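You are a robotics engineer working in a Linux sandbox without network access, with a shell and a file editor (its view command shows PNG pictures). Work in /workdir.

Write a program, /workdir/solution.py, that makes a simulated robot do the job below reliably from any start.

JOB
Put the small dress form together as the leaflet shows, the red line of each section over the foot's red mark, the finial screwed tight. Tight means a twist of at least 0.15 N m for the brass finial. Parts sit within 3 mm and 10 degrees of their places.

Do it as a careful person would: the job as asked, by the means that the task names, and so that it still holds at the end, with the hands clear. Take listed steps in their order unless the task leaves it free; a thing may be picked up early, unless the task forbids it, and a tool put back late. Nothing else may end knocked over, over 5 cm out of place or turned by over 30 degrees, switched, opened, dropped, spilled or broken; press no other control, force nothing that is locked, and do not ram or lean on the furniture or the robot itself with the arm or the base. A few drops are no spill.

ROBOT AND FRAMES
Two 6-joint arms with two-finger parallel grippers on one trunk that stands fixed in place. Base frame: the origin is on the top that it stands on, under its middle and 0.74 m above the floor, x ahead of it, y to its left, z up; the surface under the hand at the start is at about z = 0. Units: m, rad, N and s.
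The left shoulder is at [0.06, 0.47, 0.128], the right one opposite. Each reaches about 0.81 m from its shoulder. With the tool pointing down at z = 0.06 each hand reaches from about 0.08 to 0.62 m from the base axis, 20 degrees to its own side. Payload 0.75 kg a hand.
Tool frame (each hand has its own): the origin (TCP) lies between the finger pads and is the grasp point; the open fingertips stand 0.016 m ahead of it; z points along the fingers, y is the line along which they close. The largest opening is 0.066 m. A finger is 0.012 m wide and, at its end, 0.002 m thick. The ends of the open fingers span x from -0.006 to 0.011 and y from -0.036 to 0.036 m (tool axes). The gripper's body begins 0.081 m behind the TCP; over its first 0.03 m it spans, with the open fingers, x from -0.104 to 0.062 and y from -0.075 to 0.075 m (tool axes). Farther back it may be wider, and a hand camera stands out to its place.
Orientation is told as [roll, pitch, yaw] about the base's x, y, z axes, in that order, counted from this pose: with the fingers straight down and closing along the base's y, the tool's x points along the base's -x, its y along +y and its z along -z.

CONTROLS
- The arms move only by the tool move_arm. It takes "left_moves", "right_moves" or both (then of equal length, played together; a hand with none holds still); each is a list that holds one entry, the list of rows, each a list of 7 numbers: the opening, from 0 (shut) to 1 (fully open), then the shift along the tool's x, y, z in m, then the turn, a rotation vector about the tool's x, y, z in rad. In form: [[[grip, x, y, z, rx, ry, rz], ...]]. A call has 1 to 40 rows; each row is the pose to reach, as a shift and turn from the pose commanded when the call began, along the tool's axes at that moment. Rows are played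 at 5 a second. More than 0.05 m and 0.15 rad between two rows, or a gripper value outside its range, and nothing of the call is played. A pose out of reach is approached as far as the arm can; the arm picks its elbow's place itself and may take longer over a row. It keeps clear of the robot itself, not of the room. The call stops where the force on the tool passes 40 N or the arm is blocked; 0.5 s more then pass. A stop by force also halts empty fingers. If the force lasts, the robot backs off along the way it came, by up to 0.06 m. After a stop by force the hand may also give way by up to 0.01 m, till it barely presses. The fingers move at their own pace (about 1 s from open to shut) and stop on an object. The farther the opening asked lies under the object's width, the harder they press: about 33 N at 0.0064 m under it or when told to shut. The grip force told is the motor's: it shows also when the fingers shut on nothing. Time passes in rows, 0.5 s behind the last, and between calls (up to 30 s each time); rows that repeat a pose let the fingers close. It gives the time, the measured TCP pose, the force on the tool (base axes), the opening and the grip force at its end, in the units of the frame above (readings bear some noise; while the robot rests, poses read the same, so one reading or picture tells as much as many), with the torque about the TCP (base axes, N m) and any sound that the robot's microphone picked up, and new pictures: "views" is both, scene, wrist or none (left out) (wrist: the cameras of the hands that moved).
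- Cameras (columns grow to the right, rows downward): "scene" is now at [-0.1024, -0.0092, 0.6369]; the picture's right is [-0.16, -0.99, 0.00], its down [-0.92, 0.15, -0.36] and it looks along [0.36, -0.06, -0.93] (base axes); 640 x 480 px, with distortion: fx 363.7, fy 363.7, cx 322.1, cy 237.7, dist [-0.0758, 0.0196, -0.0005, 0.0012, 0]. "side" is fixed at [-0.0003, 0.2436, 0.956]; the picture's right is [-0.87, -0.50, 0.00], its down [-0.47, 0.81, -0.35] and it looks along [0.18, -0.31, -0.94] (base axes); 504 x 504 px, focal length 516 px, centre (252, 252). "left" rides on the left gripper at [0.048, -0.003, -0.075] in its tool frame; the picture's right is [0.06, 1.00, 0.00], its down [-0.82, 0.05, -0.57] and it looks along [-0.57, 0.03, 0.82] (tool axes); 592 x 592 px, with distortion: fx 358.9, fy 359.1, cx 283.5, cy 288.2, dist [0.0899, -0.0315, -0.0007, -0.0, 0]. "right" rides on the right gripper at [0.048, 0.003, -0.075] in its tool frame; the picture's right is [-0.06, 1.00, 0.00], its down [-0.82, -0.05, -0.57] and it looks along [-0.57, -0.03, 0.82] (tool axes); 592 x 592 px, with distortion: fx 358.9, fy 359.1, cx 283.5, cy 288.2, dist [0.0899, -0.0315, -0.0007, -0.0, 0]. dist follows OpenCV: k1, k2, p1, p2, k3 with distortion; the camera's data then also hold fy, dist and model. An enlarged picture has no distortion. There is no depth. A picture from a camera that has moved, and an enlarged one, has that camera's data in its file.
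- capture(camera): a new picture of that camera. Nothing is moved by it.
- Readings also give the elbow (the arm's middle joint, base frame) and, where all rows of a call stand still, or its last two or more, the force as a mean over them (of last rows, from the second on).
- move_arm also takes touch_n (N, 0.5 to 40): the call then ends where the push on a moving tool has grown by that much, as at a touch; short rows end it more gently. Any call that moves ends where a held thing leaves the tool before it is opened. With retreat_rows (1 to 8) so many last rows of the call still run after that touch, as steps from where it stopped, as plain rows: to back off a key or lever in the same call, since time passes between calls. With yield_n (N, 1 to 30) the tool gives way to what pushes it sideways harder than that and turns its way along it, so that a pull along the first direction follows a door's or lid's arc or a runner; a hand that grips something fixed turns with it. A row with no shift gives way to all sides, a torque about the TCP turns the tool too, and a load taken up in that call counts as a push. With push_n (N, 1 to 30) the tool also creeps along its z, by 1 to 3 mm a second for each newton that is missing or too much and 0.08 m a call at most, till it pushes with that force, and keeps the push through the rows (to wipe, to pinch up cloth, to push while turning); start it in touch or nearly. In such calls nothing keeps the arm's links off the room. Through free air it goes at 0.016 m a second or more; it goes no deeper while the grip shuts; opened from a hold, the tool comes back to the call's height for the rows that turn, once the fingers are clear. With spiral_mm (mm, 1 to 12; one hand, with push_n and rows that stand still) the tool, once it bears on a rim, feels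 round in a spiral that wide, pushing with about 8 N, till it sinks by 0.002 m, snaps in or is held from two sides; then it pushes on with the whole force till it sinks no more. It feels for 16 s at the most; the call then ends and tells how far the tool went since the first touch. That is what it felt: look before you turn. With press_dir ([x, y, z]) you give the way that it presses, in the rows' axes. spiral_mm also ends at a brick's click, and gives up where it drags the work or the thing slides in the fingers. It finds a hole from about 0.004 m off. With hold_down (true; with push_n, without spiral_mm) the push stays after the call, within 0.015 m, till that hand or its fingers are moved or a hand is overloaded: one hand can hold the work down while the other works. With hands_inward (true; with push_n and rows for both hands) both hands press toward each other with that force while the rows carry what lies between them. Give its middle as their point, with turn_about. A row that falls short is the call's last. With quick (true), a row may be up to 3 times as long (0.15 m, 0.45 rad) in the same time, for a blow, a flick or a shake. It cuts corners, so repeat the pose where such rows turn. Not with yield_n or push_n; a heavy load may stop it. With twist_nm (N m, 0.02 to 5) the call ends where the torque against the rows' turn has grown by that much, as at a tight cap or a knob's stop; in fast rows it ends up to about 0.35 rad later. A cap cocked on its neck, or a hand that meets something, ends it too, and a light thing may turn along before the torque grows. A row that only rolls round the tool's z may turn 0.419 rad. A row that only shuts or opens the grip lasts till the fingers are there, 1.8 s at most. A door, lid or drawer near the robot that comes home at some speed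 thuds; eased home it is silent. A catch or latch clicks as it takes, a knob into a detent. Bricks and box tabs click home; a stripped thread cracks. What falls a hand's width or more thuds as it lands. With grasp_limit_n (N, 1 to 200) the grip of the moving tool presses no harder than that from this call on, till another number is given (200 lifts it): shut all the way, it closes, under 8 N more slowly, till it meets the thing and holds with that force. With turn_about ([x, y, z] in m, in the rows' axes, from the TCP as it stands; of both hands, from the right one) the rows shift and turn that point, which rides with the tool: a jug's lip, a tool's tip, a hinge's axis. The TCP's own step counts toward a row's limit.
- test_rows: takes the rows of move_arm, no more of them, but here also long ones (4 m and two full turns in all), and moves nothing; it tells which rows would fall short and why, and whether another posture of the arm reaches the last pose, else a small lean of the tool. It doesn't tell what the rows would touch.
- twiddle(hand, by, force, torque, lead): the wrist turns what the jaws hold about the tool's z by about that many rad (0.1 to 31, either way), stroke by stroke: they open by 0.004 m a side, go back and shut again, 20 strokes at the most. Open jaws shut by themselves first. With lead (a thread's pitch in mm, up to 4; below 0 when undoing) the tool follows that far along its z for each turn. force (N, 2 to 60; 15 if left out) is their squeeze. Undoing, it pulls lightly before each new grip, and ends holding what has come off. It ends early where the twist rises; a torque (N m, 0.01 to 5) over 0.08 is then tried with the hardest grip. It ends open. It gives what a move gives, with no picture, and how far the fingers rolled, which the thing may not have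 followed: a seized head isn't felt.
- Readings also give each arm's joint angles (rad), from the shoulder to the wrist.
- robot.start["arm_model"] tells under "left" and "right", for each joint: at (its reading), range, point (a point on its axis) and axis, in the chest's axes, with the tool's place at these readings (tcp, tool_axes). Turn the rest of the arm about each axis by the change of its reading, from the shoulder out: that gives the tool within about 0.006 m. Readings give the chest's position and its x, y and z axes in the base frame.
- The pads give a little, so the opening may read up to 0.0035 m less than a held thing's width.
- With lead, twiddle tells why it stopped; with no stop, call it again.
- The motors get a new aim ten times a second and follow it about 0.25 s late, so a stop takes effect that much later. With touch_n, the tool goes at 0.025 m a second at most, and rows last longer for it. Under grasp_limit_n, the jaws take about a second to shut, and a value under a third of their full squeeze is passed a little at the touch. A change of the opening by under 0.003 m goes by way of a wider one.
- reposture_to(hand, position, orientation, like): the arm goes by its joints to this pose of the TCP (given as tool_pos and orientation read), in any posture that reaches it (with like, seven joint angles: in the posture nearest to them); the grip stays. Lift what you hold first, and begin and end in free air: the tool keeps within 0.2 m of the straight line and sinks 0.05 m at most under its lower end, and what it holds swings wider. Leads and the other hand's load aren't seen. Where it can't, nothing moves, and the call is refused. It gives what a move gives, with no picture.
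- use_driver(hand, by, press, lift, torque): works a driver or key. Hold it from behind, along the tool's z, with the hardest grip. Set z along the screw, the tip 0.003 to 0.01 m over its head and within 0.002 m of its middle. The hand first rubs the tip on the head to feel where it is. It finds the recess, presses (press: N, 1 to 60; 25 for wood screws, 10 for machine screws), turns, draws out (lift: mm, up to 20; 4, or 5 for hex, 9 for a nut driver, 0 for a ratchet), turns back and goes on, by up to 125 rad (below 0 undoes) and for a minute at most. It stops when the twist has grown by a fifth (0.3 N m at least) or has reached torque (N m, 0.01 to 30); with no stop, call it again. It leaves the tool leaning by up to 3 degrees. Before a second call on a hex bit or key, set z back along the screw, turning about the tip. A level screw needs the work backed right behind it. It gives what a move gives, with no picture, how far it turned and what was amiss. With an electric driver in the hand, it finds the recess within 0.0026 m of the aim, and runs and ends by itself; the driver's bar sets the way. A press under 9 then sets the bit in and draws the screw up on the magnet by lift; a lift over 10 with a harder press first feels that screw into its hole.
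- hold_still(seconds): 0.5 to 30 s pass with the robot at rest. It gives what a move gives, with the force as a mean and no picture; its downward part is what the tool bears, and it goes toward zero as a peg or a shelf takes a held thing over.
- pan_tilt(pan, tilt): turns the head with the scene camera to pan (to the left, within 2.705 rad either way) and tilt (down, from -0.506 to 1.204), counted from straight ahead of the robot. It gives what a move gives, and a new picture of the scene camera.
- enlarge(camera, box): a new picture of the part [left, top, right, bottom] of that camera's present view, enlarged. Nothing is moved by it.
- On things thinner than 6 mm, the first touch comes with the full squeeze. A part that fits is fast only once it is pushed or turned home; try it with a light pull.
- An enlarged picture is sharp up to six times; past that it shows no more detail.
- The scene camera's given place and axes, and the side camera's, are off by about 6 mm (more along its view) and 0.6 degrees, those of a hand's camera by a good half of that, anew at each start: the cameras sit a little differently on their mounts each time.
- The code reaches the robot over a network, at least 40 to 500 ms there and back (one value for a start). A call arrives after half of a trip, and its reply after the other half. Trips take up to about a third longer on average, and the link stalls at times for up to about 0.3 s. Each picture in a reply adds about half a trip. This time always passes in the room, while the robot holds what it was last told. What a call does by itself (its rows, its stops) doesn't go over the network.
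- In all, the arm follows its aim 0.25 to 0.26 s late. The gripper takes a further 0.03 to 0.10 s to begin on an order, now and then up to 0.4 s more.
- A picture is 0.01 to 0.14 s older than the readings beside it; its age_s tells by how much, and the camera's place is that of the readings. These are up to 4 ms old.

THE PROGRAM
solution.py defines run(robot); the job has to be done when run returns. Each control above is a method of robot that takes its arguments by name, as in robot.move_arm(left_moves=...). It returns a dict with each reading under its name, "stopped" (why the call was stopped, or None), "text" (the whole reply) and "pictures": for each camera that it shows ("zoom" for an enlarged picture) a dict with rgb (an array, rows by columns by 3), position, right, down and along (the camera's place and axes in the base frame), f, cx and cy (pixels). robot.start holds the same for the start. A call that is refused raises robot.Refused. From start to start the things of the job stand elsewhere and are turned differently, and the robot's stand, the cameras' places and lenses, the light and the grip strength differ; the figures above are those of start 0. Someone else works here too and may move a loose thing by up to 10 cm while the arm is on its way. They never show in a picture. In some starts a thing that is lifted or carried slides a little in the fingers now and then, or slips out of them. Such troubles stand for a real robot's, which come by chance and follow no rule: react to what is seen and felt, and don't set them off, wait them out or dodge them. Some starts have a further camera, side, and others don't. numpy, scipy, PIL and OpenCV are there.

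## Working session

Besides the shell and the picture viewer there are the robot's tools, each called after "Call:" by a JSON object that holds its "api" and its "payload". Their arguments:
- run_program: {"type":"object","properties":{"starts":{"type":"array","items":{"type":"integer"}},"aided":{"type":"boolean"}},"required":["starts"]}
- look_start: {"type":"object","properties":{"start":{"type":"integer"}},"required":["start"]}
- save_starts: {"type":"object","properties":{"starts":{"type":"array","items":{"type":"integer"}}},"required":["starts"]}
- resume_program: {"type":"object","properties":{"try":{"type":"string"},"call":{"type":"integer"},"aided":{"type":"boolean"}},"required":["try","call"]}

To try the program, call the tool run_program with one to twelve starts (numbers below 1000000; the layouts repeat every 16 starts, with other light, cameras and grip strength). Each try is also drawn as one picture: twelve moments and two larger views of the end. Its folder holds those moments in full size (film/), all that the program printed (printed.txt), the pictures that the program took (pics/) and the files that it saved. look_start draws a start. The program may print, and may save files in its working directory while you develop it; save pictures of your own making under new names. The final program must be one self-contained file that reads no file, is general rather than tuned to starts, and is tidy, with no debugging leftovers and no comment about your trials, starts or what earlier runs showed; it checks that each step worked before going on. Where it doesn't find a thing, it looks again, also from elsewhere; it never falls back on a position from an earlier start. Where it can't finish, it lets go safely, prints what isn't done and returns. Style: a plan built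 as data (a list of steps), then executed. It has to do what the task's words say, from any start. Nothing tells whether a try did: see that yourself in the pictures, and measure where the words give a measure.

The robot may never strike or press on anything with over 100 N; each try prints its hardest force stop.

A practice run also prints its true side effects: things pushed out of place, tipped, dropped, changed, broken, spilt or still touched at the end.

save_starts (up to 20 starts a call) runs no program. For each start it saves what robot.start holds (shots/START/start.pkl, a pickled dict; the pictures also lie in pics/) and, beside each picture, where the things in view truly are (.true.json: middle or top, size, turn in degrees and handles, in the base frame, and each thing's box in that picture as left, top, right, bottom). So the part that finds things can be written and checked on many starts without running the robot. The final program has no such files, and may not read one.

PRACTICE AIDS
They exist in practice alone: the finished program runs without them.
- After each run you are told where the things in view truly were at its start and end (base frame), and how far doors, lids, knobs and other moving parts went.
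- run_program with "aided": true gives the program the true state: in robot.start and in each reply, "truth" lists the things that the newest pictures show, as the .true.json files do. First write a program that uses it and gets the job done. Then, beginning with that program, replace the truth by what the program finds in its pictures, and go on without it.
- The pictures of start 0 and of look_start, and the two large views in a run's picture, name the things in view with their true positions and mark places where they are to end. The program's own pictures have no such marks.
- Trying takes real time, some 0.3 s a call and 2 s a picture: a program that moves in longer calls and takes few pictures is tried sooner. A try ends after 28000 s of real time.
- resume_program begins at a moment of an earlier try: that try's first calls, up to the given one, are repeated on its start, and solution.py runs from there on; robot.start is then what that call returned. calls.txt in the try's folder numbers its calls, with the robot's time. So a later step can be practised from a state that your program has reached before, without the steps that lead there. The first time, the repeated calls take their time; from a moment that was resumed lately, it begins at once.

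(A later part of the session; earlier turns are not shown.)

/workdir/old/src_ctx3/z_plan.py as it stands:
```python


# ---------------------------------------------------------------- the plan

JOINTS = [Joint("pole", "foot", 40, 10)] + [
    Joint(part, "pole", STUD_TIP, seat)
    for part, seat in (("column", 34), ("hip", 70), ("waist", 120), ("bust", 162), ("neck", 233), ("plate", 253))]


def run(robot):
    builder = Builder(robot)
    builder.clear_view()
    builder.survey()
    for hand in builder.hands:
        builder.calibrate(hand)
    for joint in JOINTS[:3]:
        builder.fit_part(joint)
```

```bash
cd /workdir && cat src/j_cell.py src/k_holds.py
```

```text
# ---------------------------------------------------------------- the robot and what it knows of the table

class Cell:
    def __init__(self, robot):
        self.robot, self.belief = robot, Belief()
        self.things = {name: self.belief.add(Thing(name)) for name in LOOKS}
        self.foot, self.pole = self.things["foot"], self.things["pole"]
        self.hands = [Hand(self, side) for side in ("left", "right")]
        self.head = self.belief.add(Frame(np.eye(4)))
        self.scene = self.belief.add(Frame(np.eye(4), self.head), np.r_[[7 * MM] * 3, [0.7 * DEG] * 3])
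        self.lens, self.rests, self.clutter = None, None, np.zeros((0, 3))

    def call(self, control, **arguments):
        try:
            reply = getattr(self.robot, control)(**arguments)
        except self.robot.Refused as refusal:
            raise Trouble(f"{control} was refused: {refusal}") from refusal
        if "left_tool_pos" in reply:
            for hand in self.hands:
                hand.read(reply)
        return reply

    def found(self):
        return [thing for thing in self.things.values() if thing.found]

    def fixtures(self):
        """The shapes and poses of the robot's own posts and of the pole's rests."""
        rests = [] if self.rests is None else [(RESTS, self.things["pole board"].T @ self.rests)]
        return [(MAST, np.eye(4)), *rests] + [(PEDESTAL, hand.base) for hand in self.hands]

    def floor(self, X, grown=0.0):
        """The height of the table or of a board under each point."""
        z = np.zeros(len(X))
        for board in self.found():
            if "board" in board.name:
                z[np.all(abs(apply(inverse(board.T), X)[:, :2]) < board.shape.box[1, :2] + grown, 1)] = board.shape.height
        return z

    def flat_under(self, X):
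        """The height of the floor under these points, or None if a board's edge runs there."""
        low, high = self.floor(X, -3 * MM).min(), self.floor(X, 3 * MM).max()
        return low if low == high else None

    def hiders(self, view, thing=None):
        things = [(t.shape, t.T, 0.7 * MM) for t in self.found() if t is not thing and "board" not in t.name]
        arms = [(shape, T, margin + 2 * MM) for hand in self.hands
                for shape, T, margin in hand.pieces(hand.q, hand.width)[-2 if view.camera is hand.camera else 0:]]
        return things + arms + [(shape, T, MM) for shape, T in self.fixtures()]

    # pictures

    def aim_head(self):
        self.lens = self.call("pan_tilt", pan=0.0, tilt=1.1)["pictures"]["scene"]
        self.head.local = told_pose(self.lens)
        return View(self.lens, self.scene)

    def enlarged(self, corners):
        """The scene camera's picture between two corners, given as slopes to its axis."""
        bent = corners * (1 + self.lens["dist"][0] * np.sum(corners ** 2, 1))[:, None]
        box = bent * self.lens["f"] + [self.lens["cx"], self.lens["cy"]]
        size = np.array(self.lens["rgb"].shape[1::-1])
        box = np.clip(box + np.maximum(-box[0], 0) - np.maximum(box[1] - size, 0), 0, size)
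        picture = self.call("enlarge", camera="scene", box=box.ravel().astype(int).tolist())["pictures"]["zoom"]
        self.head.local = told_pose(picture)
        return picture

    def overview(self, columns, rows):
        """The table as the scene camera shows it, put together from so many enlarged pictures."""
        u, v = np.linspace(-0.78, 0.78, columns + 1), np.linspace(-0.3, 0.48, rows + 1)
        tiles = [self.enlarged(np.array([[u[i] - 0.02, v[k] - 0.015], [u[i + 1] + 0.02, v[k + 1] + 0.015]]))
                 for k in range(rows) for i in range(columns)]
        return View(stitched(tiles), self.scene)

    def close_up(self, *points):
        Y = apply(inverse(self.scene.T), np.array(points))
        slopes = Y[:, :2] / Y[:, 2:]
        half = np.array([4, 3]) * max(0.037, *((np.ptp(slopes, axis=0) + 0.16) / [8, 6]))
        return View(self.enlarged((slopes.min(0) + slopes.max(0)) / 2 + [-half, half]), self.scene)

    def capture(self, hand):
        return View(self.call("capture", camera=hand.side)["pictures"][hand.side], hand.camera)

    # what pictures tell

    def measure(self, view, thing, hiders, starts, extra=0.0):
        """The best fit of the thing from these starts, if it is a likely one. The extra covariance allows it more."""
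        shape, prior = thing.shape, thing.T
        covariance, best = self.belief.covariance(thing, view.camera) + extra, None
        for T in starts:
            trace = view.trace(shape, T, hiders)
            if len(trace) >= 15:
                spot, extent = trace[:, 0].mean(0), norm(trace[:, 0].std(0))
                blur = (0.8 if "board" in thing.name else 0.25) * MM
                misfit, doubt = scatter(T, blur, blur / extent, T @ pose(None, spot)), widest(covariance, T[:3, :3] @ spot)
                if doubt * view.scale(apply(T, spot)) > 2:
                    T, _ = view.slide(T, trace, min(3 * doubt, 0.1), 0.7 * MM + doubt / 12,
                                      patches(view, thing, T) if doubt > 8 * MM else ())
                fit = view.fit(shape, T, prior, covariance + misfit, hiders, (8, 5, 3, 2, 1.3, 1.3)[2 * (doubt < MM):])
                miss, soften = twist_between(prior, fit.T), np.linalg.inv(np.eye(6) + fit.weight @ misfit)
                likely = fit.count >= 15 and miss @ np.linalg.solve(covariance + misfit, miss) < 40
                if likely and fit.share > (best.share if best else 0.45):
                    best = Sighting(fit.T, soften @ fit.weight, soften @ fit.pull, fit.share, fit.count)
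        return best

    def sight(self, view, thing, upset=None):
        """Measures the thing where it is believed to be. Tells whether it is there, or None if it isn't in sight.

        An upset, as the arguments of scatter, is how far it may be off after all. It counts if it fits clearly better.
        """
        T, hiders = thing.T, self.hiders(view, thing)
        best = self.measure(view, thing, hiders, [T])
        if upset and not (best and best.share > 0.8):
            _, tilts, about = upset
            steps = [k for k in itertools.product(*(range(-2, 3) if t > 8 * DEG else [0] for t in tilts)) if norm(k) <= 2]
            starts = [about @ pose(turn(tilts * k)) @ inverse(about) @ T for k in steps]
            other = self.measure(view, thing, hiders, starts, scatter(T, *upset))
            if other and other.share > (best.share + 0.08 if best else 0.5):
                best = other
                self.belief.loosen(thing, *upset)
        if not best:
            shown, whole = (len(view.trace(thing.shape, T, some)) for some in (hiders, ()))
            return False if view.inside(view.project(thing.middle)) and shown > max(15, 0.4 * whole) else None
        self.belief.fuse(thing, view.camera, best.T, best.weight, best.pull)
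        if len(thing.shape.red):
            self.check_front(view, thing, hiders)
        return True

    def check_front(self, view, thing, hiders):
        """Adds up the evidence for the side that the red line is on, and turns the thing round if it is against."""
        turned = thing.T @ HALF_TURN
        thing.front += red_vote(view, thing.shape, thing.T, hiders) - red_vote(view, thing.shape, turned, hiders)
        if thing.front < -10 and not any(other.parent is thing for other in self.things.values()):
            thing.local, thing.front = thing.local @ HALF_TURN, -thing.front
            self.belief.fade(thing, 0)
            self.belief.loosen(thing, 4 * MM, 4 * DEG, pose(None, thing.middle))
            self.sight(view, thing)

    def look(self, view, things):
        """Measures all these things that the picture shows, and returns those that are missing from it."""
        return [thing for thing in things if thing.name != "leaflet" and self.sight(view, thing) is False]

    def place(self, view, thing, T):
        """Starts afresh with the thing lying where the picture shows it."""
        self.belief.put(thing, T)
        self.belief.loosen(thing, 20 * MM, 10 * DEG, pose(None, thing.middle))
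        sighting = view.fit(thing.shape, T, T, self.belief.covariance(thing, view.camera), self.hiders(view, thing), (2, 1.3))
        misfit = scatter(T, *((0.01, 0.1) if thing.name == "leaflet" else (0.5 * MM, 2 * DEG)), T)
        self.belief.fuse(thing, view.camera, sighting.T, np.linalg.solve(np.eye(6) + sighting.weight @ misfit, sighting.weight))
        thing.found = True

    def ground(self, *things):
        """Takes in that things rest on the floor, and that those which stand where it is even stand level."""
        for thing in sorted(things, key=lambda thing: thing.name not in FLAT):
            if thing.found and thing is not self.pole:
                T, X = thing.T, apply(thing.T, thing.shape.cloud)
                z = 0.0 if thing.name in FLAT else self.flat_under(X[thing.shape.cloud[:, 2] < MM])
                if z is not None and angle_between(T[:3, 2], UP) < 15 * DEG:
                    self.belief.pin(thing, None, pose(swing(T[:3, 2], UP) @ T[:3, :3], [*T[:2, 3], z]),
                                    [1, 1, 0.3 * MM], [0.3 * DEG, 0.3 * DEG, 10], pose(None, T[:3, 3]))
                else:
                    self.belief.pin(thing, None, shifted(T, -UP * (X[:, 2] - self.floor(X)).min()),
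                                    [1, 1, 4 * MM], 10, pose(None, thing.middle))

    def best_candidate(self, view, thing):
        def slack(T):
            G = lever(T[:3, 3] - view.eye)
            return G @ self.belief.covariance(view.camera) @ G.T

        return (candidates(view, thing, self.hiders(view, thing), slack) or [(0.0, None)])[0]

    def find(self, view, thing):
        """Searches the picture for the thing; a small or doubtful one is looked at again from close up."""
        thing.found, thing.front = False, 0.0
        score, T = self.best_candidate(view, thing)
        if score > 0.3 and view.camera is self.scene and thing.name not in (*FLAT, "pole"):
            if score < 0.8 or not len(thing.shape.red):
                view = self.close_up(apply(T, thing.shape.middle))
                score, T = self.best_candidate(view, thing)
        if score > (0.25 if thing.name == "leaflet" else 0.5):
            self.place(view, thing, T)
            if score < 0.8 and thing.name not in (*FLAT, "pole"):
                self.sight(view, thing, leaning(thing))

    def find_clutter(self, view):
        """Notes large coloured patches that are none of the things, as heaps to keep off."""
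        step = 8 * MM
        grid = np.stack(np.meshgrid(np.arange(0, 0.66, step), np.arange(-0.66, 0.66, step), [0.01]), -1)[:, :, 0]
        pixels = view.project(grid)
        coloured = (norm(view.sample(view.shades, pixels)[..., 1:]) > 0.25) & view.inside(pixels)
        coloured &= self.floor(grid.reshape(-1, 3), 15 * MM).reshape(coloured.shape) == 0
        heaps = cv2.morphologyEx(coloured.astype(np.uint8), cv2.MORPH_OPEN, np.ones((9, 9), np.uint8))
        near = cv2.dilate(heaps, np.ones((11, 11), np.uint8))
        spots = grid[(near > 0) & coloured]
        spots = spots[in_sight(spots, view.eye, self.hiders(view))]
        self.clutter = np.vstack([spots + UP * rise for rise in (0, 0.015, 0.03)])


# ---------------------------------------------------------------- choosing holds

@dataclass
class Grip:
    """How a thing may be held. A place is a height on its axis and how far ahead of the TCP that lies, in mm."""
    places: tuple
    spins: range
    best_angle: float
    angles: tuple = (0, 15, 30, 45, 56, 62, 75, 90, 110, 130, -15, -30, -45, -56)


ANY_SPIN, ACROSS = range(0, 360, 15), range(0, 360, 180)
GRIPS = {
    "pole": Grip(((130, 3), (130, 11)), range(0, 360, 90), 66, (56, 62, 68, 75, 90, 105, -50, -60, -75, -90)),
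    "column": Grip(((19, 4),), ANY_SPIN, 58),
    "hip": Grip(((23, 2), (27, 5), (37, 5)), ACROSS, 58),
    "waist": Grip(((22, 2), (26, 5), (36, 5)), ACROSS, 56),
    "bust": Grip(((26, 2), (30, 5), (37, 5)), ACROSS, 50),
    "neck": Grip(((11, 4),), ANY_SPIN, 30),
    "plate": Grip(((5, 5),), ANY_SPIN, 15),
    "finial": Grip(((16.5, 4), (16.5, 9)), ANY_SPIN, 0),
}


class Hold:
    """A hand and its tool's pose in the frame of a thing, with the costs of that for fitting and for carrying it."""

    def __init__(self, hand, grasp, width, cost=0.0, shakiness=0.0):
        self.hand, self.grasp, self.width, self.cost, self.shakiness = hand, grasp, width, cost, shakiness
        self.opening = min(OPENING, width + 18 * MM)

    def strain(self, T, rise):
        """The joints' cost of holding the thing at T and of rising with it."""
        tool = T @ self.grasp
        low = strain(self.hand.joints(tool))
        return low if low == np.inf else low + strain(self.hand.joints(shifted(tool, UP * rise)))

    def risk(self, room, T, rise):
        """The cost of how close to other things that takes the hand, coming or going empty included."""
        tool = T @ self.grasp
        gap = room.gap_along(tool, shifted(tool, UP * rise), self.width)
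        gap = min(gap, room.standoff(tool, self.opening)[0]) if gap > 0 else gap
        return 3 * np.exp(-gap / (4 * MM)) if gap > 0 else np.inf


def holds_of(thing, hands, grip):
    cloud, holds = thing.shape.cloud, []
    for spin, angle, (rank, (height, pad)) in itertools.product(grip.spins, grip.angles, enumerate(grip.places)):
        R = pointing(spin * DEG, angle * DEG)
        across = cloud[abs(cloud[:, 2] - height * MM) < 10 * MM] @ R[:, 1]
        grasp = pose(R, (UP * height - R[:, 2] * pad) * MM + R[:, 1] * (across.min() + across.max()) / 2)
        if abs(angle) < 65:
            grasp[2, 3] += max(0, 1.7 * MM - apply(grasp, FINGERS[1].cloud)[:, 2].min())
        holds += [Hold(hand, grasp, np.ptp(across), abs(angle - grip.best_angle) / 60 + 0.4 * rank, 0.8 * rank)
                  for hand in hands]
    return holds


def cheapest(options, further, count):
    """The first few options (cost, ...) in order whose further cost, which is slow to reckon, is finite; the best first."""
    chosen = []
    for cost, *option in sorted(options, key=lambda option: option[0]):
        if cost == np.inf or len(chosen) == count:
            break
        cost += further(*option)
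        if cost < np.inf:
            chosen.append((cost, *option))
    return sorted(chosen, key=lambda option: option[0])


class Chooser:
    """Finds a hold that takes a thing to one of its goals, or first to a spot from where another hold can."""
    LIFT = 40 * MM

    def __init__(self, cell, thing, lift=LIFT):
        self.cell, self.thing, self.lift = cell, thing, lift
        self.rooms = {hand: Room(cell, hand, **{thing.name: None}) for hand in cell.hands}
        self.holds, self.risks = holds_of(thing, cell.hands, GRIPS[thing.name]), {}

    def risk(self, hold, T, rise):
        key = hold, T.tobytes()
        if key not in self.risks:
            self.risks[key] = hold.risk(self.rooms[hold.hand], T, rise)
        return self.risks[key]

    def taking(self, hold):
        """The cost of a hold where the thing lies. Those like one that has failed cost more."""
        failed = sum(hand is hold.hand and apart(grasp, hold.grasp) < 45 * MM for hand, grasp in self.thing.failed)
        return hold.strain(self.thing.T, self.lift) + hold.shakiness + 1.5 * failed

    def givings(self, goals, rise, upright):
        steepest = -np.cos((1 if upright else 70) * DEG)
        return [(hold.cost + hold.strain(goal, rise), hold, goal) for hold in self.holds for goal in goals
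                if hold.grasp[2, 2] < steepest]

    def direct(self, givings, rise):
        taking = {hold: self.taking(hold) for hold in {option[1] for option in givings if option[0] < np.inf}}
        options = [(cost + taking[hold], hold, goal) for cost, hold, goal in givings if hold in taking]

        def risk(hold, goal):
            first = self.risk(hold, self.thing.T, self.lift)
            return first if first == np.inf else first + self.risk(hold, goal, rise)

        return cheapest(options, risk, 10)

    def spots(self):
        """The cost and the place of free and even spots."""
        cell, room = self.cell, self.rooms[self.cell.hands[0]]
        ring = np.array([level(a) for a in np.arange(12) * np.pi / 6]) * (self.thing.shape.box[1, 0] + 8 * MM)
        spots = []
        for x, y in itertools.product(np.arange(0.08, 0.4, 0.02), np.arange(-0.32, 0.33, 0.02)):
            z = cell.flat_under(ring + [x, y, 0])
            free = room.tree.query([x, y, 15 * MM])[0] - ring[0, 0]
            if z is not None and free > 15 * MM:
                away = norm(self.thing.middle[:2] - [x, y])
                spots.append((np.exp(-free / 0.04) + away / 0.6, np.array([x, y, z])))
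        chosen = []
        for cost, spot in sorted(spots, key=lambda option: option[0]):
            if all(norm(spot - other) > 55 * MM for _, other in chosen):
                chosen.append((cost, spot))
        return chosen

    def rest_poses(self, hold, tilt, spots):
        """The cost and the pose for the ways in which a hold can put the thing down at this tilt."""
        shape, poses = self.thing.shape, []
        for side in (0, np.pi)[:1 + (tilt != 0)]:
            R = about_x(tilt * DEG) @ about_z(side - heading(hold.grasp[:3, 1]))
            offset = R @ shape.middle * [1, 1, 0] + UP * (shape.cloud @ R[2]).min()
            if (R @ hold.grasp[:3, 2])[2] < -np.cos(66 * DEG):
                poses += [(cost, pose(about_z(yaw), spot) @ pose(R, -offset))
                          for cost, spot in spots for yaw in np.arange(12) * np.pi / 6]
        return [(cost + hold.strain(T, self.LIFT), T) for cost, T in poses]

    def by_way_of(self, tilt, seconds):
        """Holds and rest poses at this tilt from which one of the second holds, if any are given, can go on."""
        spots = self.spots()
        usable = [hold for hold in self.holds if self.rest_poses(hold, tilt, spots[:1])]
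        firsts = [option for hand in self.cell.hands for option in cheapest(
            [(self.taking(hold) + abs(hold.grasp[2, 2] + 1) / 2, hold) for hold in usable if hold.hand is hand],
            lambda hold: self.risk(hold, self.thing.T, self.lift), 12)[:3]]
        options = []
        for first_cost, hold in firsts:
            for cost, T in self.rest_poses(hold, tilt, spots):
                if cost < np.inf:
                    nexts = [(more + second.strain(T, self.LIFT), second) for more, second in seconds] or [(0, hold)]
                    options += [(first_cost + cost + more, hold, T, second)
                                for more, second in sorted(nexts, key=lambda option: option[0])[:2]]

        def risk(hold, T, second):
            last = self.risk(second, T, self.LIFT)
            return last if last == np.inf else last + self.risk(hold, T, self.LIFT)

        return cheapest(options, risk, 10)

    def choose(self, goals, rise, upright):
        """A hold, and the pose to put the thing down in, or None if it can go straight to a goal."""
        givings = self.givings(goals, rise, upright)
        direct = self.direct(givings, rise)
        if direct and direct[0][0] < 3.5:
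            return direct[0][1], None
        seconds = [option[:2] for hand in self.cell.hands for option in cheapest(
            [option for option in givings if option[1].hand is hand], lambda hold, goal: self.risk(hold, goal, rise), 8)[:4]]
        if not seconds:
            raise Trouble(f"neither hand can bring the {self.thing.name} to its place")
        tilts, leaning = self.thing.looks.tilts, angle_between(self.thing.T[:3, 2], UP) / DEG
        staged = self.by_way_of(tilts[0], seconds)
        if direct and (not staged or direct[0][0] < staged[0][0] + 1):
            return direct[0][1], None
        for tilt in tilts[1:]:
            if not staged and 0 < tilt < leaning + 20 and not len(self.thing.shape.red):
                staged = self.by_way_of(tilt, [])
        if not staged:
            raise Trouble(f"neither hand can take the {self.thing.name} as it lies")
        return staged[0][1:3]
```

```bash
cd /workdir && cat src/m_work.py src/z_plan.py exp/wrap.py
```

```text
# ---------------------------------------------------------------- looking, taking and putting down

class Worker:
    """The robot's plain skills."""

    def __init__(self, robot):
        self.cell = Cell(robot)
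        self.belief, self.things, self.hands = self.cell.belief, self.cell.things, self.cell.hands

    def travel(self, hand, T):
        """Goes there round everything, giving the more room the less the arm is known."""
        goal = hand.joints(T)
        if goal is None:
            raise Trouble(f"the {hand.side} hand can't reach that far")
        margin = 16 * MM + min(self.belief.doubt(hand.tool, self.cell.foot, np.zeros(3)), 20 * MM)
        hand.follow(Room(self.cell, hand).route(goal, hand.width, hand.held, margin))

    def withdraw(self, hand):
        if apart(hand.T, hand.rest) > 50 * MM:
            self.travel(hand, hand.rest)
        hand.regain_aim()

    def clear_view(self):
        """Draws both hands up and back from the table before anything is known of it."""
        for hand in self.hands:
            hand.regain_aim()
            hand.follow([np.linspace(hand.q, hand.joints(hand.rest), 25)])

    def survey(self):
        cell, plain = self.cell, self.cell.aim_head()
        view = cell.overview(3, 2)
        for thing in self.things.values():
            cell.find(plain if thing.name == "leaflet" else view, thing)
        if not cell.foot.found:
            raise Trouble("the foot isn't found")
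        cell.ground(*cell.found())
        if cell.pole.found and self.things["pole board"].found:
            cell.rests = inverse(self.things["pole board"].T) @ cell.pole.T
        cell.find_clutter(plain)

    def viewpoints(self, hand, point, distance, azimuths):
        """Tool poses, with room around them, from which the hand's camera looks at the point along those azimuths."""
        room = Room(self.cell, hand)
        margin = 20 * MM + self.belief.doubt(hand.tool, self.cell.foot, np.zeros(3)) / 2
        for azimuth, tilt in itertools.product(azimuths, (0, 25 * DEG, -25 * DEG)):
            R = pointing(azimuth, tilt)
            T = pose(R, point - R @ apply(hand.mount, UP * distance))
            q = hand.joints(T)
            if strain(q) < 0.7 and room.gap(q, OPENING) > min(margin, 28 * MM):
                yield T

    def view_from(self, hand, T):
        self.travel(hand, T)
        view = self.cell.capture(hand)
        self.cell.look(view, self.cell.found())
        return view

    def calibrate(self, side):
        """Shows the things to the hand's camera from postures far apart, which teaches the arm's errors."""
        cell, hand, visited = self.cell, next(hand for hand in self.hands if hand.side == side), []
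        near = sorted((t for t in cell.found() if t.name in GRIPS), key=lambda t: norm(t.middle - hand.base[:3, 3]))
        for rank, thing in enumerate([cell.foot, *near[:1], cell.foot, *near[1:3]]):
            facing = heading(thing.middle - hand.base[:3, 3])
            azimuths = facing + np.arange(-4, 5) * 30 * DEG * (rank > 0)
            options = list(self.viewpoints(hand, thing.middle, 0.24 if rank else 0.32, np.unique(azimuths)))
            if options:
                T = max(options, key=lambda T: min((norm(hand.joints(T) - q) for q in visited), default=0))
                self.view_from(hand, T)
                visited.append(hand.q)
        self.withdraw(hand)

    def confirm_front(self, thing):
        """Looks at the side where the red line should be, unless enough of it has been seen."""
        for hand in sorted(self.hands, key=lambda hand: norm(thing.middle - hand.base[:3, 3])):
            if len(thing.shape.red) and thing.front < 25:
                azimuths = heading(thing.T[:3, 1]) + np.array([0, 180, 35, -35, 145, -145]) * DEG
                for T in itertools.islice(self.viewpoints(hand, thing.middle, 0.22, azimuths), 1):
                    self.view_from(hand, T)
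                    self.withdraw(hand)

    def check_table(self):
        """Makes sure that the loose things lie where they are believed to, and finds those that don't."""
        cell = self.cell
        loose = [thing for thing in self.things.values() if thing.parent is None and thing.name != "leaflet"]
        missing = cell.look(cell.overview(2, 1), [thing for thing in loose if thing.found])
        if missing or not all(thing.found for thing in loose):
            view = cell.overview(3, 2)
            for thing in cell.look(view, missing):
                if thing.name in FLAT:
                    cell.sight(view, thing, pushed(thing))
                else:
                    thing.found = False
            for thing in loose:
                if not thing.found:
                    cell.find(view, thing)
                    cell.ground(thing)

    def search(self, thing):
        """Looks for the thing with the hands' cameras, first where it was last known."""
        spots = [np.array([x, y, 0]) for x in (0.05, 0.33) for y in (-0.25, 0, 0.25)]
        for spot in [thing.middle * [1, 1, 0], *sorted(spots, key=lambda spot: norm(spot - thing.middle))]:
            for hand in sorted(self.hands, key=lambda hand: norm(spot - hand.base[:3, 3]))[:1 + (abs(spot[1]) < 0.12)]:
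                azimuths = heading(spot - hand.base[:3, 3]) + np.array([0, 40, -40]) * DEG
                for T in itertools.islice(self.viewpoints(hand, spot, 0.27, azimuths), 1):
                    self.cell.find(self.view_from(hand, T), thing)
                    self.withdraw(hand)
                    if thing.found:
                        self.cell.ground(thing)
                        return
        raise Trouble(f"the {thing.name} isn't found")

    def approach(self, hold, thing):
        """Brings the open hand round the thing, after a look at it from near by."""
        cell, hand = self.cell, hold.hand

        def standoff():
            gap, T = Room(cell, hand, **{thing.name: None}).standoff(thing.T @ hold.grasp, hold.opening)
            if gap <= 0:
                raise Trouble(f"there is no room to take the {thing.name}")
            return T

        hand.open_to(hold.opening)
        self.travel(hand, standoff())
        view, axis = cell.capture(hand), thing.T[:3, 2]
        if not cell.sight(view, thing, leaning(thing)):
            cell.find(view, thing)
            cell.ground(thing)
            raise Trouble(f"the {thing.name} isn't where it was")
        cell.look(view, [other for other in cell.found() if other is not thing])
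        if angle_between(axis, thing.T[:3, 2]) > 8 * DEG:
            raise Trouble(f"the {thing.name} leans otherwise than it seemed")
        hand.settle(standoff(), 2 * MM, 2)
        hand.settle(thing.T @ hold.grasp, 0.9 * MM, 4)

    def pick(self, hold, thing, lift):
        hand = hold.hand
        thing.failed.append((hand, hold.grasp))
        self.approach(hold, thing)
        hand.open_to(0)
        if not -9 * MM < hand.width - hold.width < 4 * MM:
            raise Trouble(f"the fingers closed to {hand.width / MM:.0f} mm on the {thing.name}")
        self.belief.attach(thing, hand.tool)
        hand.held, hand.taken_at = thing, hand.T
        self.belief.loosen(thing, 1.5 * MM, 3 * DEG, hand.T)
        hand.glide(shifted(hand.T, UP * lift))
        self.check_hold(hand)
        thing.failed.pop()

    def check_hold(self, hand):
        """Measures how the thing sits in the fingers, where it may have slid. Returns the picture."""
        thing, view = hand.held, self.cell.capture(hand)
        if hand.width < 4 * MM:
            hand.lose_load()
            raise Trouble(f"the {thing.name} has slipped out")
        self.belief.loosen(thing, np.array([1, 0.3, 1]) * MM, np.array([0.5, 1.5, 0.5]) * DEG, hand.T)
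        if not self.cell.sight(view, thing, (np.array([7, 1, 7]) * MM, np.array([3, 14, 6]) * DEG, hand.T)):
            raise Trouble(f"the {thing.name} isn't seen in the fingers")
        return view

    def let_go(self, hand, parent=None):
        """Opens the fingers and backs away from what is between them."""
        thing = hand.held
        hand.held = None
        if thing:
            self.belief.attach(thing, parent)
            self.belief.loosen(thing, 1.5 * MM, 3 * DEG, thing.T)
        hand.open_to(hand.opening)
        between_fingers = {t.name: None for t in self.cell.found() if t is thing or norm(t.middle - hand.T[:3, 3]) < 25 * MM}
        gap, T = Room(self.cell, hand, **between_fingers).standoff(hand.T, hand.opening)
        for way in ([T] if gap > 0 else []) + [shifted(hand.T, -hand.T[:3, 2] * back * MM) for back in (40, 20)]:
            if hand.line(hand.T, way) is not None:
                hand.glide(way)
                break

    def set_down(self, hand, T):
        thing = hand.held
        self.travel(hand, shifted(T, UP * Chooser.LIFT) @ inverse(thing.local))
        view = self.check_hold(hand)
        self.cell.look(view, [other for other in self.cell.found() if other is not thing])
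        hand.settle(shifted(T, UP * 5 * MM) @ inverse(thing.local), 2 * MM, 2)
        hand.glide(shifted(T, -UP * 0.5 * MM) @ inverse(thing.local), 0.15, free=False)
        self.let_go(hand)
        self.cell.sight(self.cell.capture(hand), thing, leaning(thing))
        self.cell.ground(thing)

    def put_back(self, hand):
        """Lowers the held thing to the place that it was taken from."""
        self.travel(hand, shifted(hand.taken_at, UP * Chooser.LIFT))
        hand.glide(hand.taken_at, 0.2, free=False)


# ---------------------------------------------------------------- the plan

@dataclass
class Step:
    title: str
    skill: Callable
    arguments: tuple = ()


def on_pole(part, seat):
    return Joint(part, "pole", SHAPES["pole"].height, seat * MM)


PLAN = [
    Step("clear the view", Builder.clear_view),
    Step("look over the table", Builder.survey),
    Step("learn the left arm's errors", Builder.calibrate, ("left",)),
    Step("learn the right arm's errors", Builder.calibrate, ("right",)),
    Step("stand the pole in the foot", Builder.fit, (Joint("pole", "foot", 40 * MM, 10 * MM),)),
    Step("slide on the column", Builder.fit, (on_pole("column", 34),)),
    Step("slide on the hip section", Builder.fit, (on_pole("hip", 70),)),
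    Step("slide on the waist section", Builder.fit, (on_pole("waist", 120),)),
    Step("slide on the bust section", Builder.fit, (on_pole("bust", 162),)),
    Step("slide on the neck piece", Builder.fit, (on_pole("neck", 233),)),
    Step("slide on the neck plate", Builder.fit, (on_pole("plate", 253),)),
    Step("bring the top of the pole within reach", Builder.bring_within_reach, (on_pole("finial", 262),)),
    Step("screw the finial on", Builder.screw_on, (on_pole("finial", 262),)),
]
ATTEMPTS = 7


def carry_out(builder, step):
    for _ in range(ATTEMPTS):
        try:
            step.skill(builder, *step.arguments)
            return True
        except Trouble as trouble:
            print(f"Trying to {step.title}: {trouble}.")
            builder.recover()
    return False


def run(robot):
    builder = Builder(robot)
    for number, step in enumerate(PLAN):
        if not carry_out(builder, step):
            print("Not done: " + "; ".join(left.title for left in PLAN[number:]) + ".")
            return
    print("The dress form is put together.")


# ================================================================ development only
import pickle, time, traceback, sys
_LOG = {'replies': [], 'lines': []}
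_T0 = time.time()
_TN={'foot':'iron foot','pole':'square pole','column':'wooden column','hip':'hip section','waist':'waist section','bust':'bust section','neck':'neck piece','plate':'neck plate','finial':'brass finial'}
def note(*a):
    _LOG['lines'].append('%3d ' % len(_LOG['replies']) + ' '.join(str(x) for x in a))
def _strip(r):
    return {k: ({c: {a: b for a, b in p.items() if a != 'rgb'} for c, p in v.items()} if k == 'pictures' else v) for k, v in r.items()}
def _f(v, s=1000, d=1): return '(' + ' '.join('%.*f' % (d, x * s) for x in np.ravel(v)) + ')'
def _tw(t): return _f(t[:3]) + _f(t[3:], 57.3)
class Recorder:
    def __init__(s, robot):
        s._r, s.start, s.Refused = robot, robot.start, robot.Refused
        _LOG['start'] = _strip(robot.start)
    def __getattr__(s, name):
        def call(**k):
            try: r = getattr(s._r, name)(**k)
            except s.Refused as e:
                _LOG['replies'].append((name, k, {'refused': str(e)})); note(name, 'REFUSED', e); raise
            _LOG['replies'].append((name, k, _strip(r)))
            if r.get('stopped'): note(name, 'STOPPED', r['stopped'])
            if 'sound' in r.get('text', '').lower(): note('SOUND', [l for l in r['text'].split('\n') if 'sound' in l.lower()])
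            return r
        return call
def _spy(cls, name, before=None, after=None):
    f = getattr(cls, name)
    def g(*a, **k):
        c = before(*a, **k) if before else None
        r = f(*a, **k)
        if after: after(c, r, *a, **k)
        return r
    setattr(cls, name, g)
_last = {}
def _fit_after(c, r, *a, **k): _last.setdefault('fits', []).append(r)
_spy(View, 'fit', after=_fit_after)
def _sight_before(cell, view, thing, *a, **k):
    _last['fits'] = []; return inverse(view.camera.T) @ thing.T, cell.belief.doubt(thing, view.camera, thing.shape.middle)
def _sight_after(c, r, cell, view, thing, *a, **k):
    if _last['fits']:
        b = max(_last['fits'], key=lambda s: s.share); M = pose(None, thing.shape.middle)
        note('   see', 'scene' if view.camera is cell.scene else 'hand', thing.name, r, '%.2f n%d d%.1f' % (b.share, b.count, c[1] * 1000) + (' first %.2f' % _last['fits'][0].share if len(_last['fits']) > 1 else ''), _tw(twist_between(view.camera.T @ c[0] @ M, (thing.T if r else b.T) @ M)))
_spy(Cell, 'sight', _sight_before, _sight_after)
_spy(Cell, 'find', after=lambda c, r, cell, view, t: note('  find', t.name, t.found, _f(t.middle, d=0), 'tilt %.0f' % (angle_between(t.T[:3, 2], UP) / DEG)))
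_spy(Cell, 'best_candidate', after=lambda c, r, cell, view, t: note('   cand', t.name, '%.2f' % r[0]))
def _follow_after(c, r, hand, lines, *a, **k):
    note('  move', hand.side, len(lines), 'to', _f(hand.T[:3, 3], d=0), 'err', _tw(twist_between(hand.shoulder.T @ tool_pose(lines[-1][-1]) @ hand.tool.local, hand.T)), 'F', _f(_LOG['replies'][-1][2][hand.side + '_ft_force'], 1, 0))
_spy(Hand, 'follow', after=_follow_after)
_spy(Hand, 'open_to', after=lambda c, r, hand, w: note('  grip', hand.side, '%.1f -> %.1f' % (w * 1000, hand.width * 1000)))
_spy(Chooser, 'choose', after=lambda c, r, ch, *a, **k: note(' choose', ch.thing.name, r[0].hand.side, 'angle %.0f' % (np.degrees(np.arccos(-r[0].grasp[2, 2])) * np.sign(1e-9 - r[0].grasp[2, 0])), _f(r[0].grasp[:3, 3]), 'direct' if r[1] is None else _f(r[1][:3, 3], d=0)))
for _c in (Worker, Builder):
    for _n in list(vars(_c)):
        if callable(vars(_c)[_n]) and _n not in ('__init__', 'travel', 'viewpoints', 'goals', 'seats', 'nearest_goal', 'height_on', 'pin_on', 'stack', 'loosen_stand', 'seated', 'view_from', 'withdraw', 'confirm_front', 'check_hold', 'locate', 'stretch', 'poking') and not isinstance(vars(_c)[_n], (staticmethod, type)):
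            _spy(_c, _n, before=lambda self, *a, _n=_n, **k: (_last.update(builder=self), note(_n.upper(), *[getattr(x, 'name', getattr(x, 'side', getattr(x, 'part', ''))) for x in a], '%.0fs' % (time.time() - _T0))))
for _s in PLAN: _s.skill = getattr(Builder, _s.skill.__name__)
_spy(Builder, 'height_on', after=lambda c, r, b, j, *a: b.things[j.part].parent is not None and note('  height', j.part, _tw(twist_between(b.nearest_goal(j), b.things[j.part].T))))
_spy(Builder, 'choose_push', after=lambda c, r, b, j: note('  push', r[0].side, _f(r[1:3], 57.3, 0), _f(r[3])))
_init = Trouble.__init__
Trouble.__init__ = lambda self, *a: (note('TROUBLE', *a), _init(self, *a))[1]
_run = run
def run(robot):
    try: _run(Recorder(robot))
    except Exception as e:
        note(traceback.format_exc()); print('EXC', repr(e)[:300])
        if (type(robot).__name__ == 'Replay'): raise
    finally:
        if not (type(robot).__name__ == 'Replay'):
            open('notes.txt', 'w').write('\n'.join(_LOG['lines']) + '\n'); pickle.dump(_LOG, open('log.pkl', 'wb'))
            print('calls', len(_LOG['replies']), 'real %.0fs' % (time.time() - _T0), 'cpu %.0fs' % time.process_time(), 'troubles', sum('TROUBLE' in l for l in _LOG['lines']))
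```

```bash
cd /workdir && cat src/p_form.py
```

```text
# ---------------------------------------------------------------- the dress form

@dataclass
class Joint:
    """A part, what it goes onto, and the heights on that at which its underside enters and comes to rest."""
    part: str
    base: str
    entry: float
    seat: float

    @property
    def run(self):
        return self.entry - self.seat

    @property
    def rise(self):
        """How high over its seat the part is brought before it is lined up."""
        return self.run + (11 if self.part == "finial" else 20) * MM


class Builder(Worker):
    def __init__(self, robot):
        super().__init__(robot)
        self.foot, self.pole, self.entered = self.cell.foot, self.cell.pole, None

    def seats(self, joint):
        return [self.things[joint.base].T @ pose(about_z(k * np.pi / 2), UP * joint.seat) for k in range(4)]

    def goals(self, joint):
        """The poses in which the part sits right."""
        return [T for T in self.seats(joint) if not len(SHAPES[joint.part].red) or T[:3, 0] @ self.foot.T[:3, 0] > 0.7]

    def nearest_goal(self, joint):
        return min(self.goals(joint), key=lambda goal: apart(goal, self.things[joint.part].T))

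    def height_on(self, joint, play=3.5 * MM):
        """How high over its seat the part is, or None if it isn't in line with it."""
        miss = inverse(self.nearest_goal(joint)) @ self.things[joint.part].T
        if norm(miss[:2, 3]) < play and norm(turn_of(miss[:3, :3])) < 12 * DEG:
            return miss[2, 3]

    def seated(self, joint):
        thing, height = self.things[joint.part], self.height_on(joint)
        return thing.found and thing.parent is self.things[joint.base] and height is not None and abs(height) < 2.5 * MM

    def pin_on(self, joint, down):
        """Takes in that the part is on its base, to within their play, and perhaps all the way down."""
        thing, goal = self.things[joint.part], self.nearest_goal(joint)
        self.belief.pin(thing, self.things[joint.base], goal, [0.4 * MM, 0.4 * MM, 0.3 * MM if down else 1],
                        np.array([0.9, 0.9, 2.5]) * DEG, thing.T)

    def loosen_stand(self, amount):
        """Allows for the foot having slid and the pole having rocked in it."""
        foot, pole = self.foot, self.pole
        self.belief.loosen(foot, np.array([1, 1, 0.02]) * amount * MM, np.array([0.02, 0.02, 0.7]) * amount * DEG, foot.T)
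        if pole.parent is foot:
            self.belief.loosen(pole, 0.1 * MM, np.array([0.25, 0.25, 1]) * amount * DEG, foot.T @ pose(None, UP * 0.04))

    def stack(self):
        """The foot and what has been put on it."""
        return [t for t in self.cell.found() if t is self.foot or t.parent in (self.foot, self.pole)]

    def line_up(self, hand, joint, from_head):
        """Measures the held part and what it goes onto."""
        cell, base = self.cell, self.things[joint.base]
        views = [self.check_hold(hand)]
        if from_head:
            views.append(cell.close_up(hand.held.middle, apply(base.T, UP * (joint.entry - 25 * MM))))
        seen = []
        for view in views:
            seen.append(cell.sight(view, base))
            cell.look(view, [t for t in self.stack() if t is not base] + [hand.held] * (view.camera is cell.scene))
        if False in seen and True not in seen and from_head:
            raise Trouble(f"the {base.name} isn't where it was")

    def bring_over(self, hand, joint, yaw=0.0):
        """Brings the held part just over its entry. Returns the tool's pose as a function of its height over the seat."""
        thing, base = hand.held, self.things[joint.base]
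        hold, room = Hold(hand, inverse(thing.local), hand.width), Room(self.cell, hand)
        options = cheapest([(hold.strain(goal, joint.rise) + apart(goal, thing.T), goal) for goal in self.goals(joint)],
                           lambda goal: hold.risk(room, goal, joint.rise), 4)
        if not options:
            raise Trouble(f"the {thing.name} can't be fitted as it is held")
        seat = inverse(base.T) @ options[0][1] @ pose(about_z(yaw))

        def tool_at(height):
            return base.T @ shifted(seat, UP * height) @ inverse(thing.local)

        self.travel(hand, tool_at(joint.rise))
        self.line_up(hand, joint, from_head=True)
        hand.settle(tool_at(joint.run + 8 * MM), 2 * MM, 2, thing.local[:3, 3], [1, 1, 0.5])
        self.line_up(hand, joint, from_head=joint.part == "pole")
        hand.settle(tool_at(joint.run + 4 * MM), 0.8 * MM, 5, thing.local[:3, 3], [1, 1, 0.3])
        return tool_at

    def slide_on(self, hand, joint):
        """Threads the held part, turned a little either way if it catches, and takes it down to its seat."""
        inside = max(joint.run - 20 * MM, 0)
        for yaw in (0, 6 * DEG, -6 * DEG):
            tool_at = self.bring_over(hand, joint, yaw)
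            self.entered = joint
            hand.glide(tool_at(inside), 0.15, free=False)
            self.loosen_stand(1)
            self.line_up(hand, joint, from_head=False)
            height = self.height_on(joint, 5 * MM)
            if height is not None and height < inside + 4.5 * MM:
                break
            hand.glide(shifted(hand.T, UP * 30 * MM))
            self.entered = None
        else:
            raise Trouble(f"the {joint.part} doesn't go on")
        self.pin_on(joint, down=False)
        for _ in range(2):
            height = (inverse(self.nearest_goal(joint)) @ hand.held.T)[2, 3]
            if height > 1.5 * MM:
                hand.glide(tool_at(-0.5 * MM), 0.3, free=False)
        self.let_go(hand, self.things[joint.base])
        self.entered = None

    def check_seat(self, views, joint):
        """Raises unless the pictures show the part on its seat."""
        thing, seen = self.things[joint.part], []
        self.belief.loosen(thing, np.array([0.5, 0.5, 2]) * MM, 2 * DEG, thing.T)
        self.loosen_stand(2)
        for view in views:
            self.cell.look(view, [other for other in self.stack() if other is not thing])
            seen.append(self.cell.sight(view, thing))
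        if True not in seen:
            self.belief.attach(thing, None)
            thing.found = False
        if not self.seated(joint):
            raise Trouble(f"the {thing.name} doesn't sit on its place")
        self.pin_on(joint, down=True)

    def find_on_base(self, joint):
        """Looks whether a part that was lost has come to rest on its base."""
        thing, base = self.things[joint.part], self.things[joint.base]
        view, fits = self.cell.close_up(*(apply(base.T, UP * z) for z in (joint.seat, joint.entry + thing.shape.height))), []
        self.loosen_stand(2)
        self.cell.look(view, self.stack())
        hiders = self.cell.hiders(view, thing)
        for seat, height in itertools.product(self.seats(joint), (0, joint.run - 12 * MM, joint.run)):
            T = shifted(seat, UP * height)
            sighting = view.fit(thing.shape, T, T, scatter(T, 1.5 * MM, 4 * DEG, T), hiders)
            fits.append((likeness(view, thing, sighting, hiders) - 0.05 * (height > 0), T))
        score, T = max(fits, key=lambda fit: fit[0])
        if score > 0.55:
            self.belief.put(thing, T, base)
            self.belief.loosen(thing, 1.5 * MM, 4 * DEG, T)
            thing.found, thing.front = True, 0.0
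            self.cell.sight(view, thing)

    def locate(self, joint):
        thing = self.things[joint.part]
        if not thing.found and norm((thing.middle - self.foot.middle)[:2]) < 60 * MM:
            self.find_on_base(joint)
        self.check_table()
        if not thing.found:
            self.search(thing)
        self.confirm_front(thing)

    def fetch(self, joint):
        """Takes the part in a hold that can fit it, putting it down between holds as needed. Returns the hand."""
        thing = self.things[joint.part]
        for _ in range(4):
            lift = Chooser.LIFT if thing.parent is None else (self.nearest_goal(joint) - thing.T)[2, 3] + joint.rise
            hold, spot = Chooser(self.cell, thing, lift).choose(self.goals(joint), joint.rise, joint.part == "finial")
            self.pick(hold, thing, lift)
            if spot is None:
                return hold.hand
            self.set_down(hold.hand, spot)
            self.withdraw(hold.hand)
            self.locate(joint)
        raise Trouble(f"no good hold on the {thing.name} was reached")

    def fit(self, joint):
        self.locate(joint)
        if not self.seated(joint):
            hand = self.fetch(joint)
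            self.slide_on(hand, joint)
            self.check_seat([self.cell.capture(hand), self.cell.close_up(self.things[joint.part].middle)], joint)
            self.withdraw(hand)

    def stretch(self, joint, shift):
        """The joints' cost for the better hand of holding the part from straight above, were the stand shifted."""
        top = apply(self.pole.T, UP * (joint.seat + joint.rise + 22 * MM)) + shift
        return min(strain(hand.joints(pose(pointing(heading(top - hand.base[:3, 3]), 0), top))) for hand in self.hands)

    def poking(self, azimuth, roll, short):
        """The tool's pose with its shut fingertips so far short of the foot's rim."""
        R = pointing(azimuth, 45 * DEG) @ about_z(roll)
        tips = self.foot.T[:3, 3] - level(azimuth) * (self.foot.shape.box[1, 0] + short) + UP * 4.5 * MM
        return pose(R, tips - R[:, 2] * 16 * MM)

    def choose_push(self, joint):
        """The hand, its roll, and the direction and length of a push that brings the top of the pole within its reach."""
        cell, stand = self.cell, {thing.name: None for thing in self.stack()}
        rooms = {hand: (Room(cell, hand, foot=None), Room(cell, hand, **stand)) for hand in self.hands}
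        rim = self.foot.T[:3, 3] + [level(a) * 60 * MM + UP * 5 * MM for a in np.arange(36) * np.pi / 18]
        options = []
        for azimuth, length in itertools.product(np.arange(36) * np.pi / 18, np.arange(10, 120, 5) * MM):
            swept = np.vstack([rim + level(azimuth) * length * t for t in (0.3, 0.6, 1)])
            cost = self.stretch(joint, level(azimuth) * length) + length / 0.05 + 4 * (length > 42 * MM)
            if cost < np.inf and not cell.floor(swept).any() and rooms[self.hands[0]][1].distance(swept, 5 * MM) > 0:
                for hand, roll in itertools.product(self.hands, (-np.pi / 2, np.pi / 2)):
                    ends = [hand.joints(self.poking(azimuth, roll, short)) for short in (10 * MM, -length)]
                    options.append((cost + strain(ends[0]) + strain(ends[1]), hand, roll, azimuth, length))

        def risk(hand, roll, azimuth, length):
            first, last = self.poking(azimuth, roll, 0), self.poking(azimuth, roll, -length)
            gap = min(rooms[hand][0].standoff(first, 0)[0], rooms[hand][1].gap_along(first, last, 0))
            return np.exp(-gap / (4 * MM)) if gap > 0 else np.inf

        options = cheapest(options, risk, 8)
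        if not options:
            raise Trouble("the foot can't be pushed within reach")
        return options[0][1:]

    def bring_within_reach(self, joint):
        """Pushes the foot a little toward an arm, where neither can come at the top of the pole from straight above."""
        self.check_table()
        if self.stretch(joint, 0) > 1.2:
            hand, roll, azimuth, length = self.choose_push(joint)
            hand.open_to(0)
            self.travel(hand, Room(self.cell, hand).standoff(self.poking(azimuth, roll, 10 * MM), 0)[1])
            self.cell.look(self.cell.capture(hand), self.stack())
            hand.settle(self.poking(azimuth, roll, 8 * MM), 1.2 * MM, 3, weights=[0.5, 0.5, 1])
            hand.glide(self.poking(azimuth, roll, -length - 3 * MM), 0.15, free=False)
            tips = apply(hand.T, UP * 16 * MM) - apply(self.poking(azimuth, roll, 0), UP * 16 * MM)
            self.foot.local = shifted(self.foot.local, level(azimuth) * (tips @ level(azimuth)))
            self.loosen_stand(5)
            hand.glide(shifted(hand.T, -hand.T[:3, 2] * 50 * MM))
            self.cell.look(self.cell.capture(hand), self.stack())
            self.withdraw(hand)
            view = self.cell.close_up(self.foot.middle, apply(self.pole.T, UP * joint.entry))
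            self.cell.sight(view, self.foot, pushed(self.foot))
            self.cell.look(view, self.stack()[1:])
            hand.open_to(OPENING)
            if self.stretch(joint, 0) > 1.5:
                raise Trouble("the top of the pole is still out of reach")

    def screw_on(self, joint):
        self.locate(joint)
        hand = self.fetch(joint)
        tool_at = self.bring_over(hand, joint)
        hand.glide(tool_at(joint.run - 3 * MM), 0.15, free=False)
        self.check_hold(hand)
        for _ in range(5):
            reply = self.cell.call("twiddle", hand=hand.side, by=31, force=15, torque=0.3, lead=1.0)
            print(reply["stopped"], reply["text"][:330], hand.T[:3, 3])
            self.cell.capture(hand)
        hand.lose_aim()
        self.let_go(hand, self.pole)
        self.withdraw(hand)

    def recover(self):
        """Gets both hands empty and clear: a part that is on its way down stays there, another is put back."""
        entered, self.entered = self.entered, None
        for hand in self.hands:
            if hand.held and not entered:
                with suppress(Trouble):
                    self.put_back(hand)
            if hand.held or hand.grip == 0:
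                thing = hand.held
                with suppress(Trouble):
                    self.let_go(hand)
                if thing:
                    thing.found = False
            for _ in range(3):
                with suppress(Trouble):
                    self.withdraw(hand)
```

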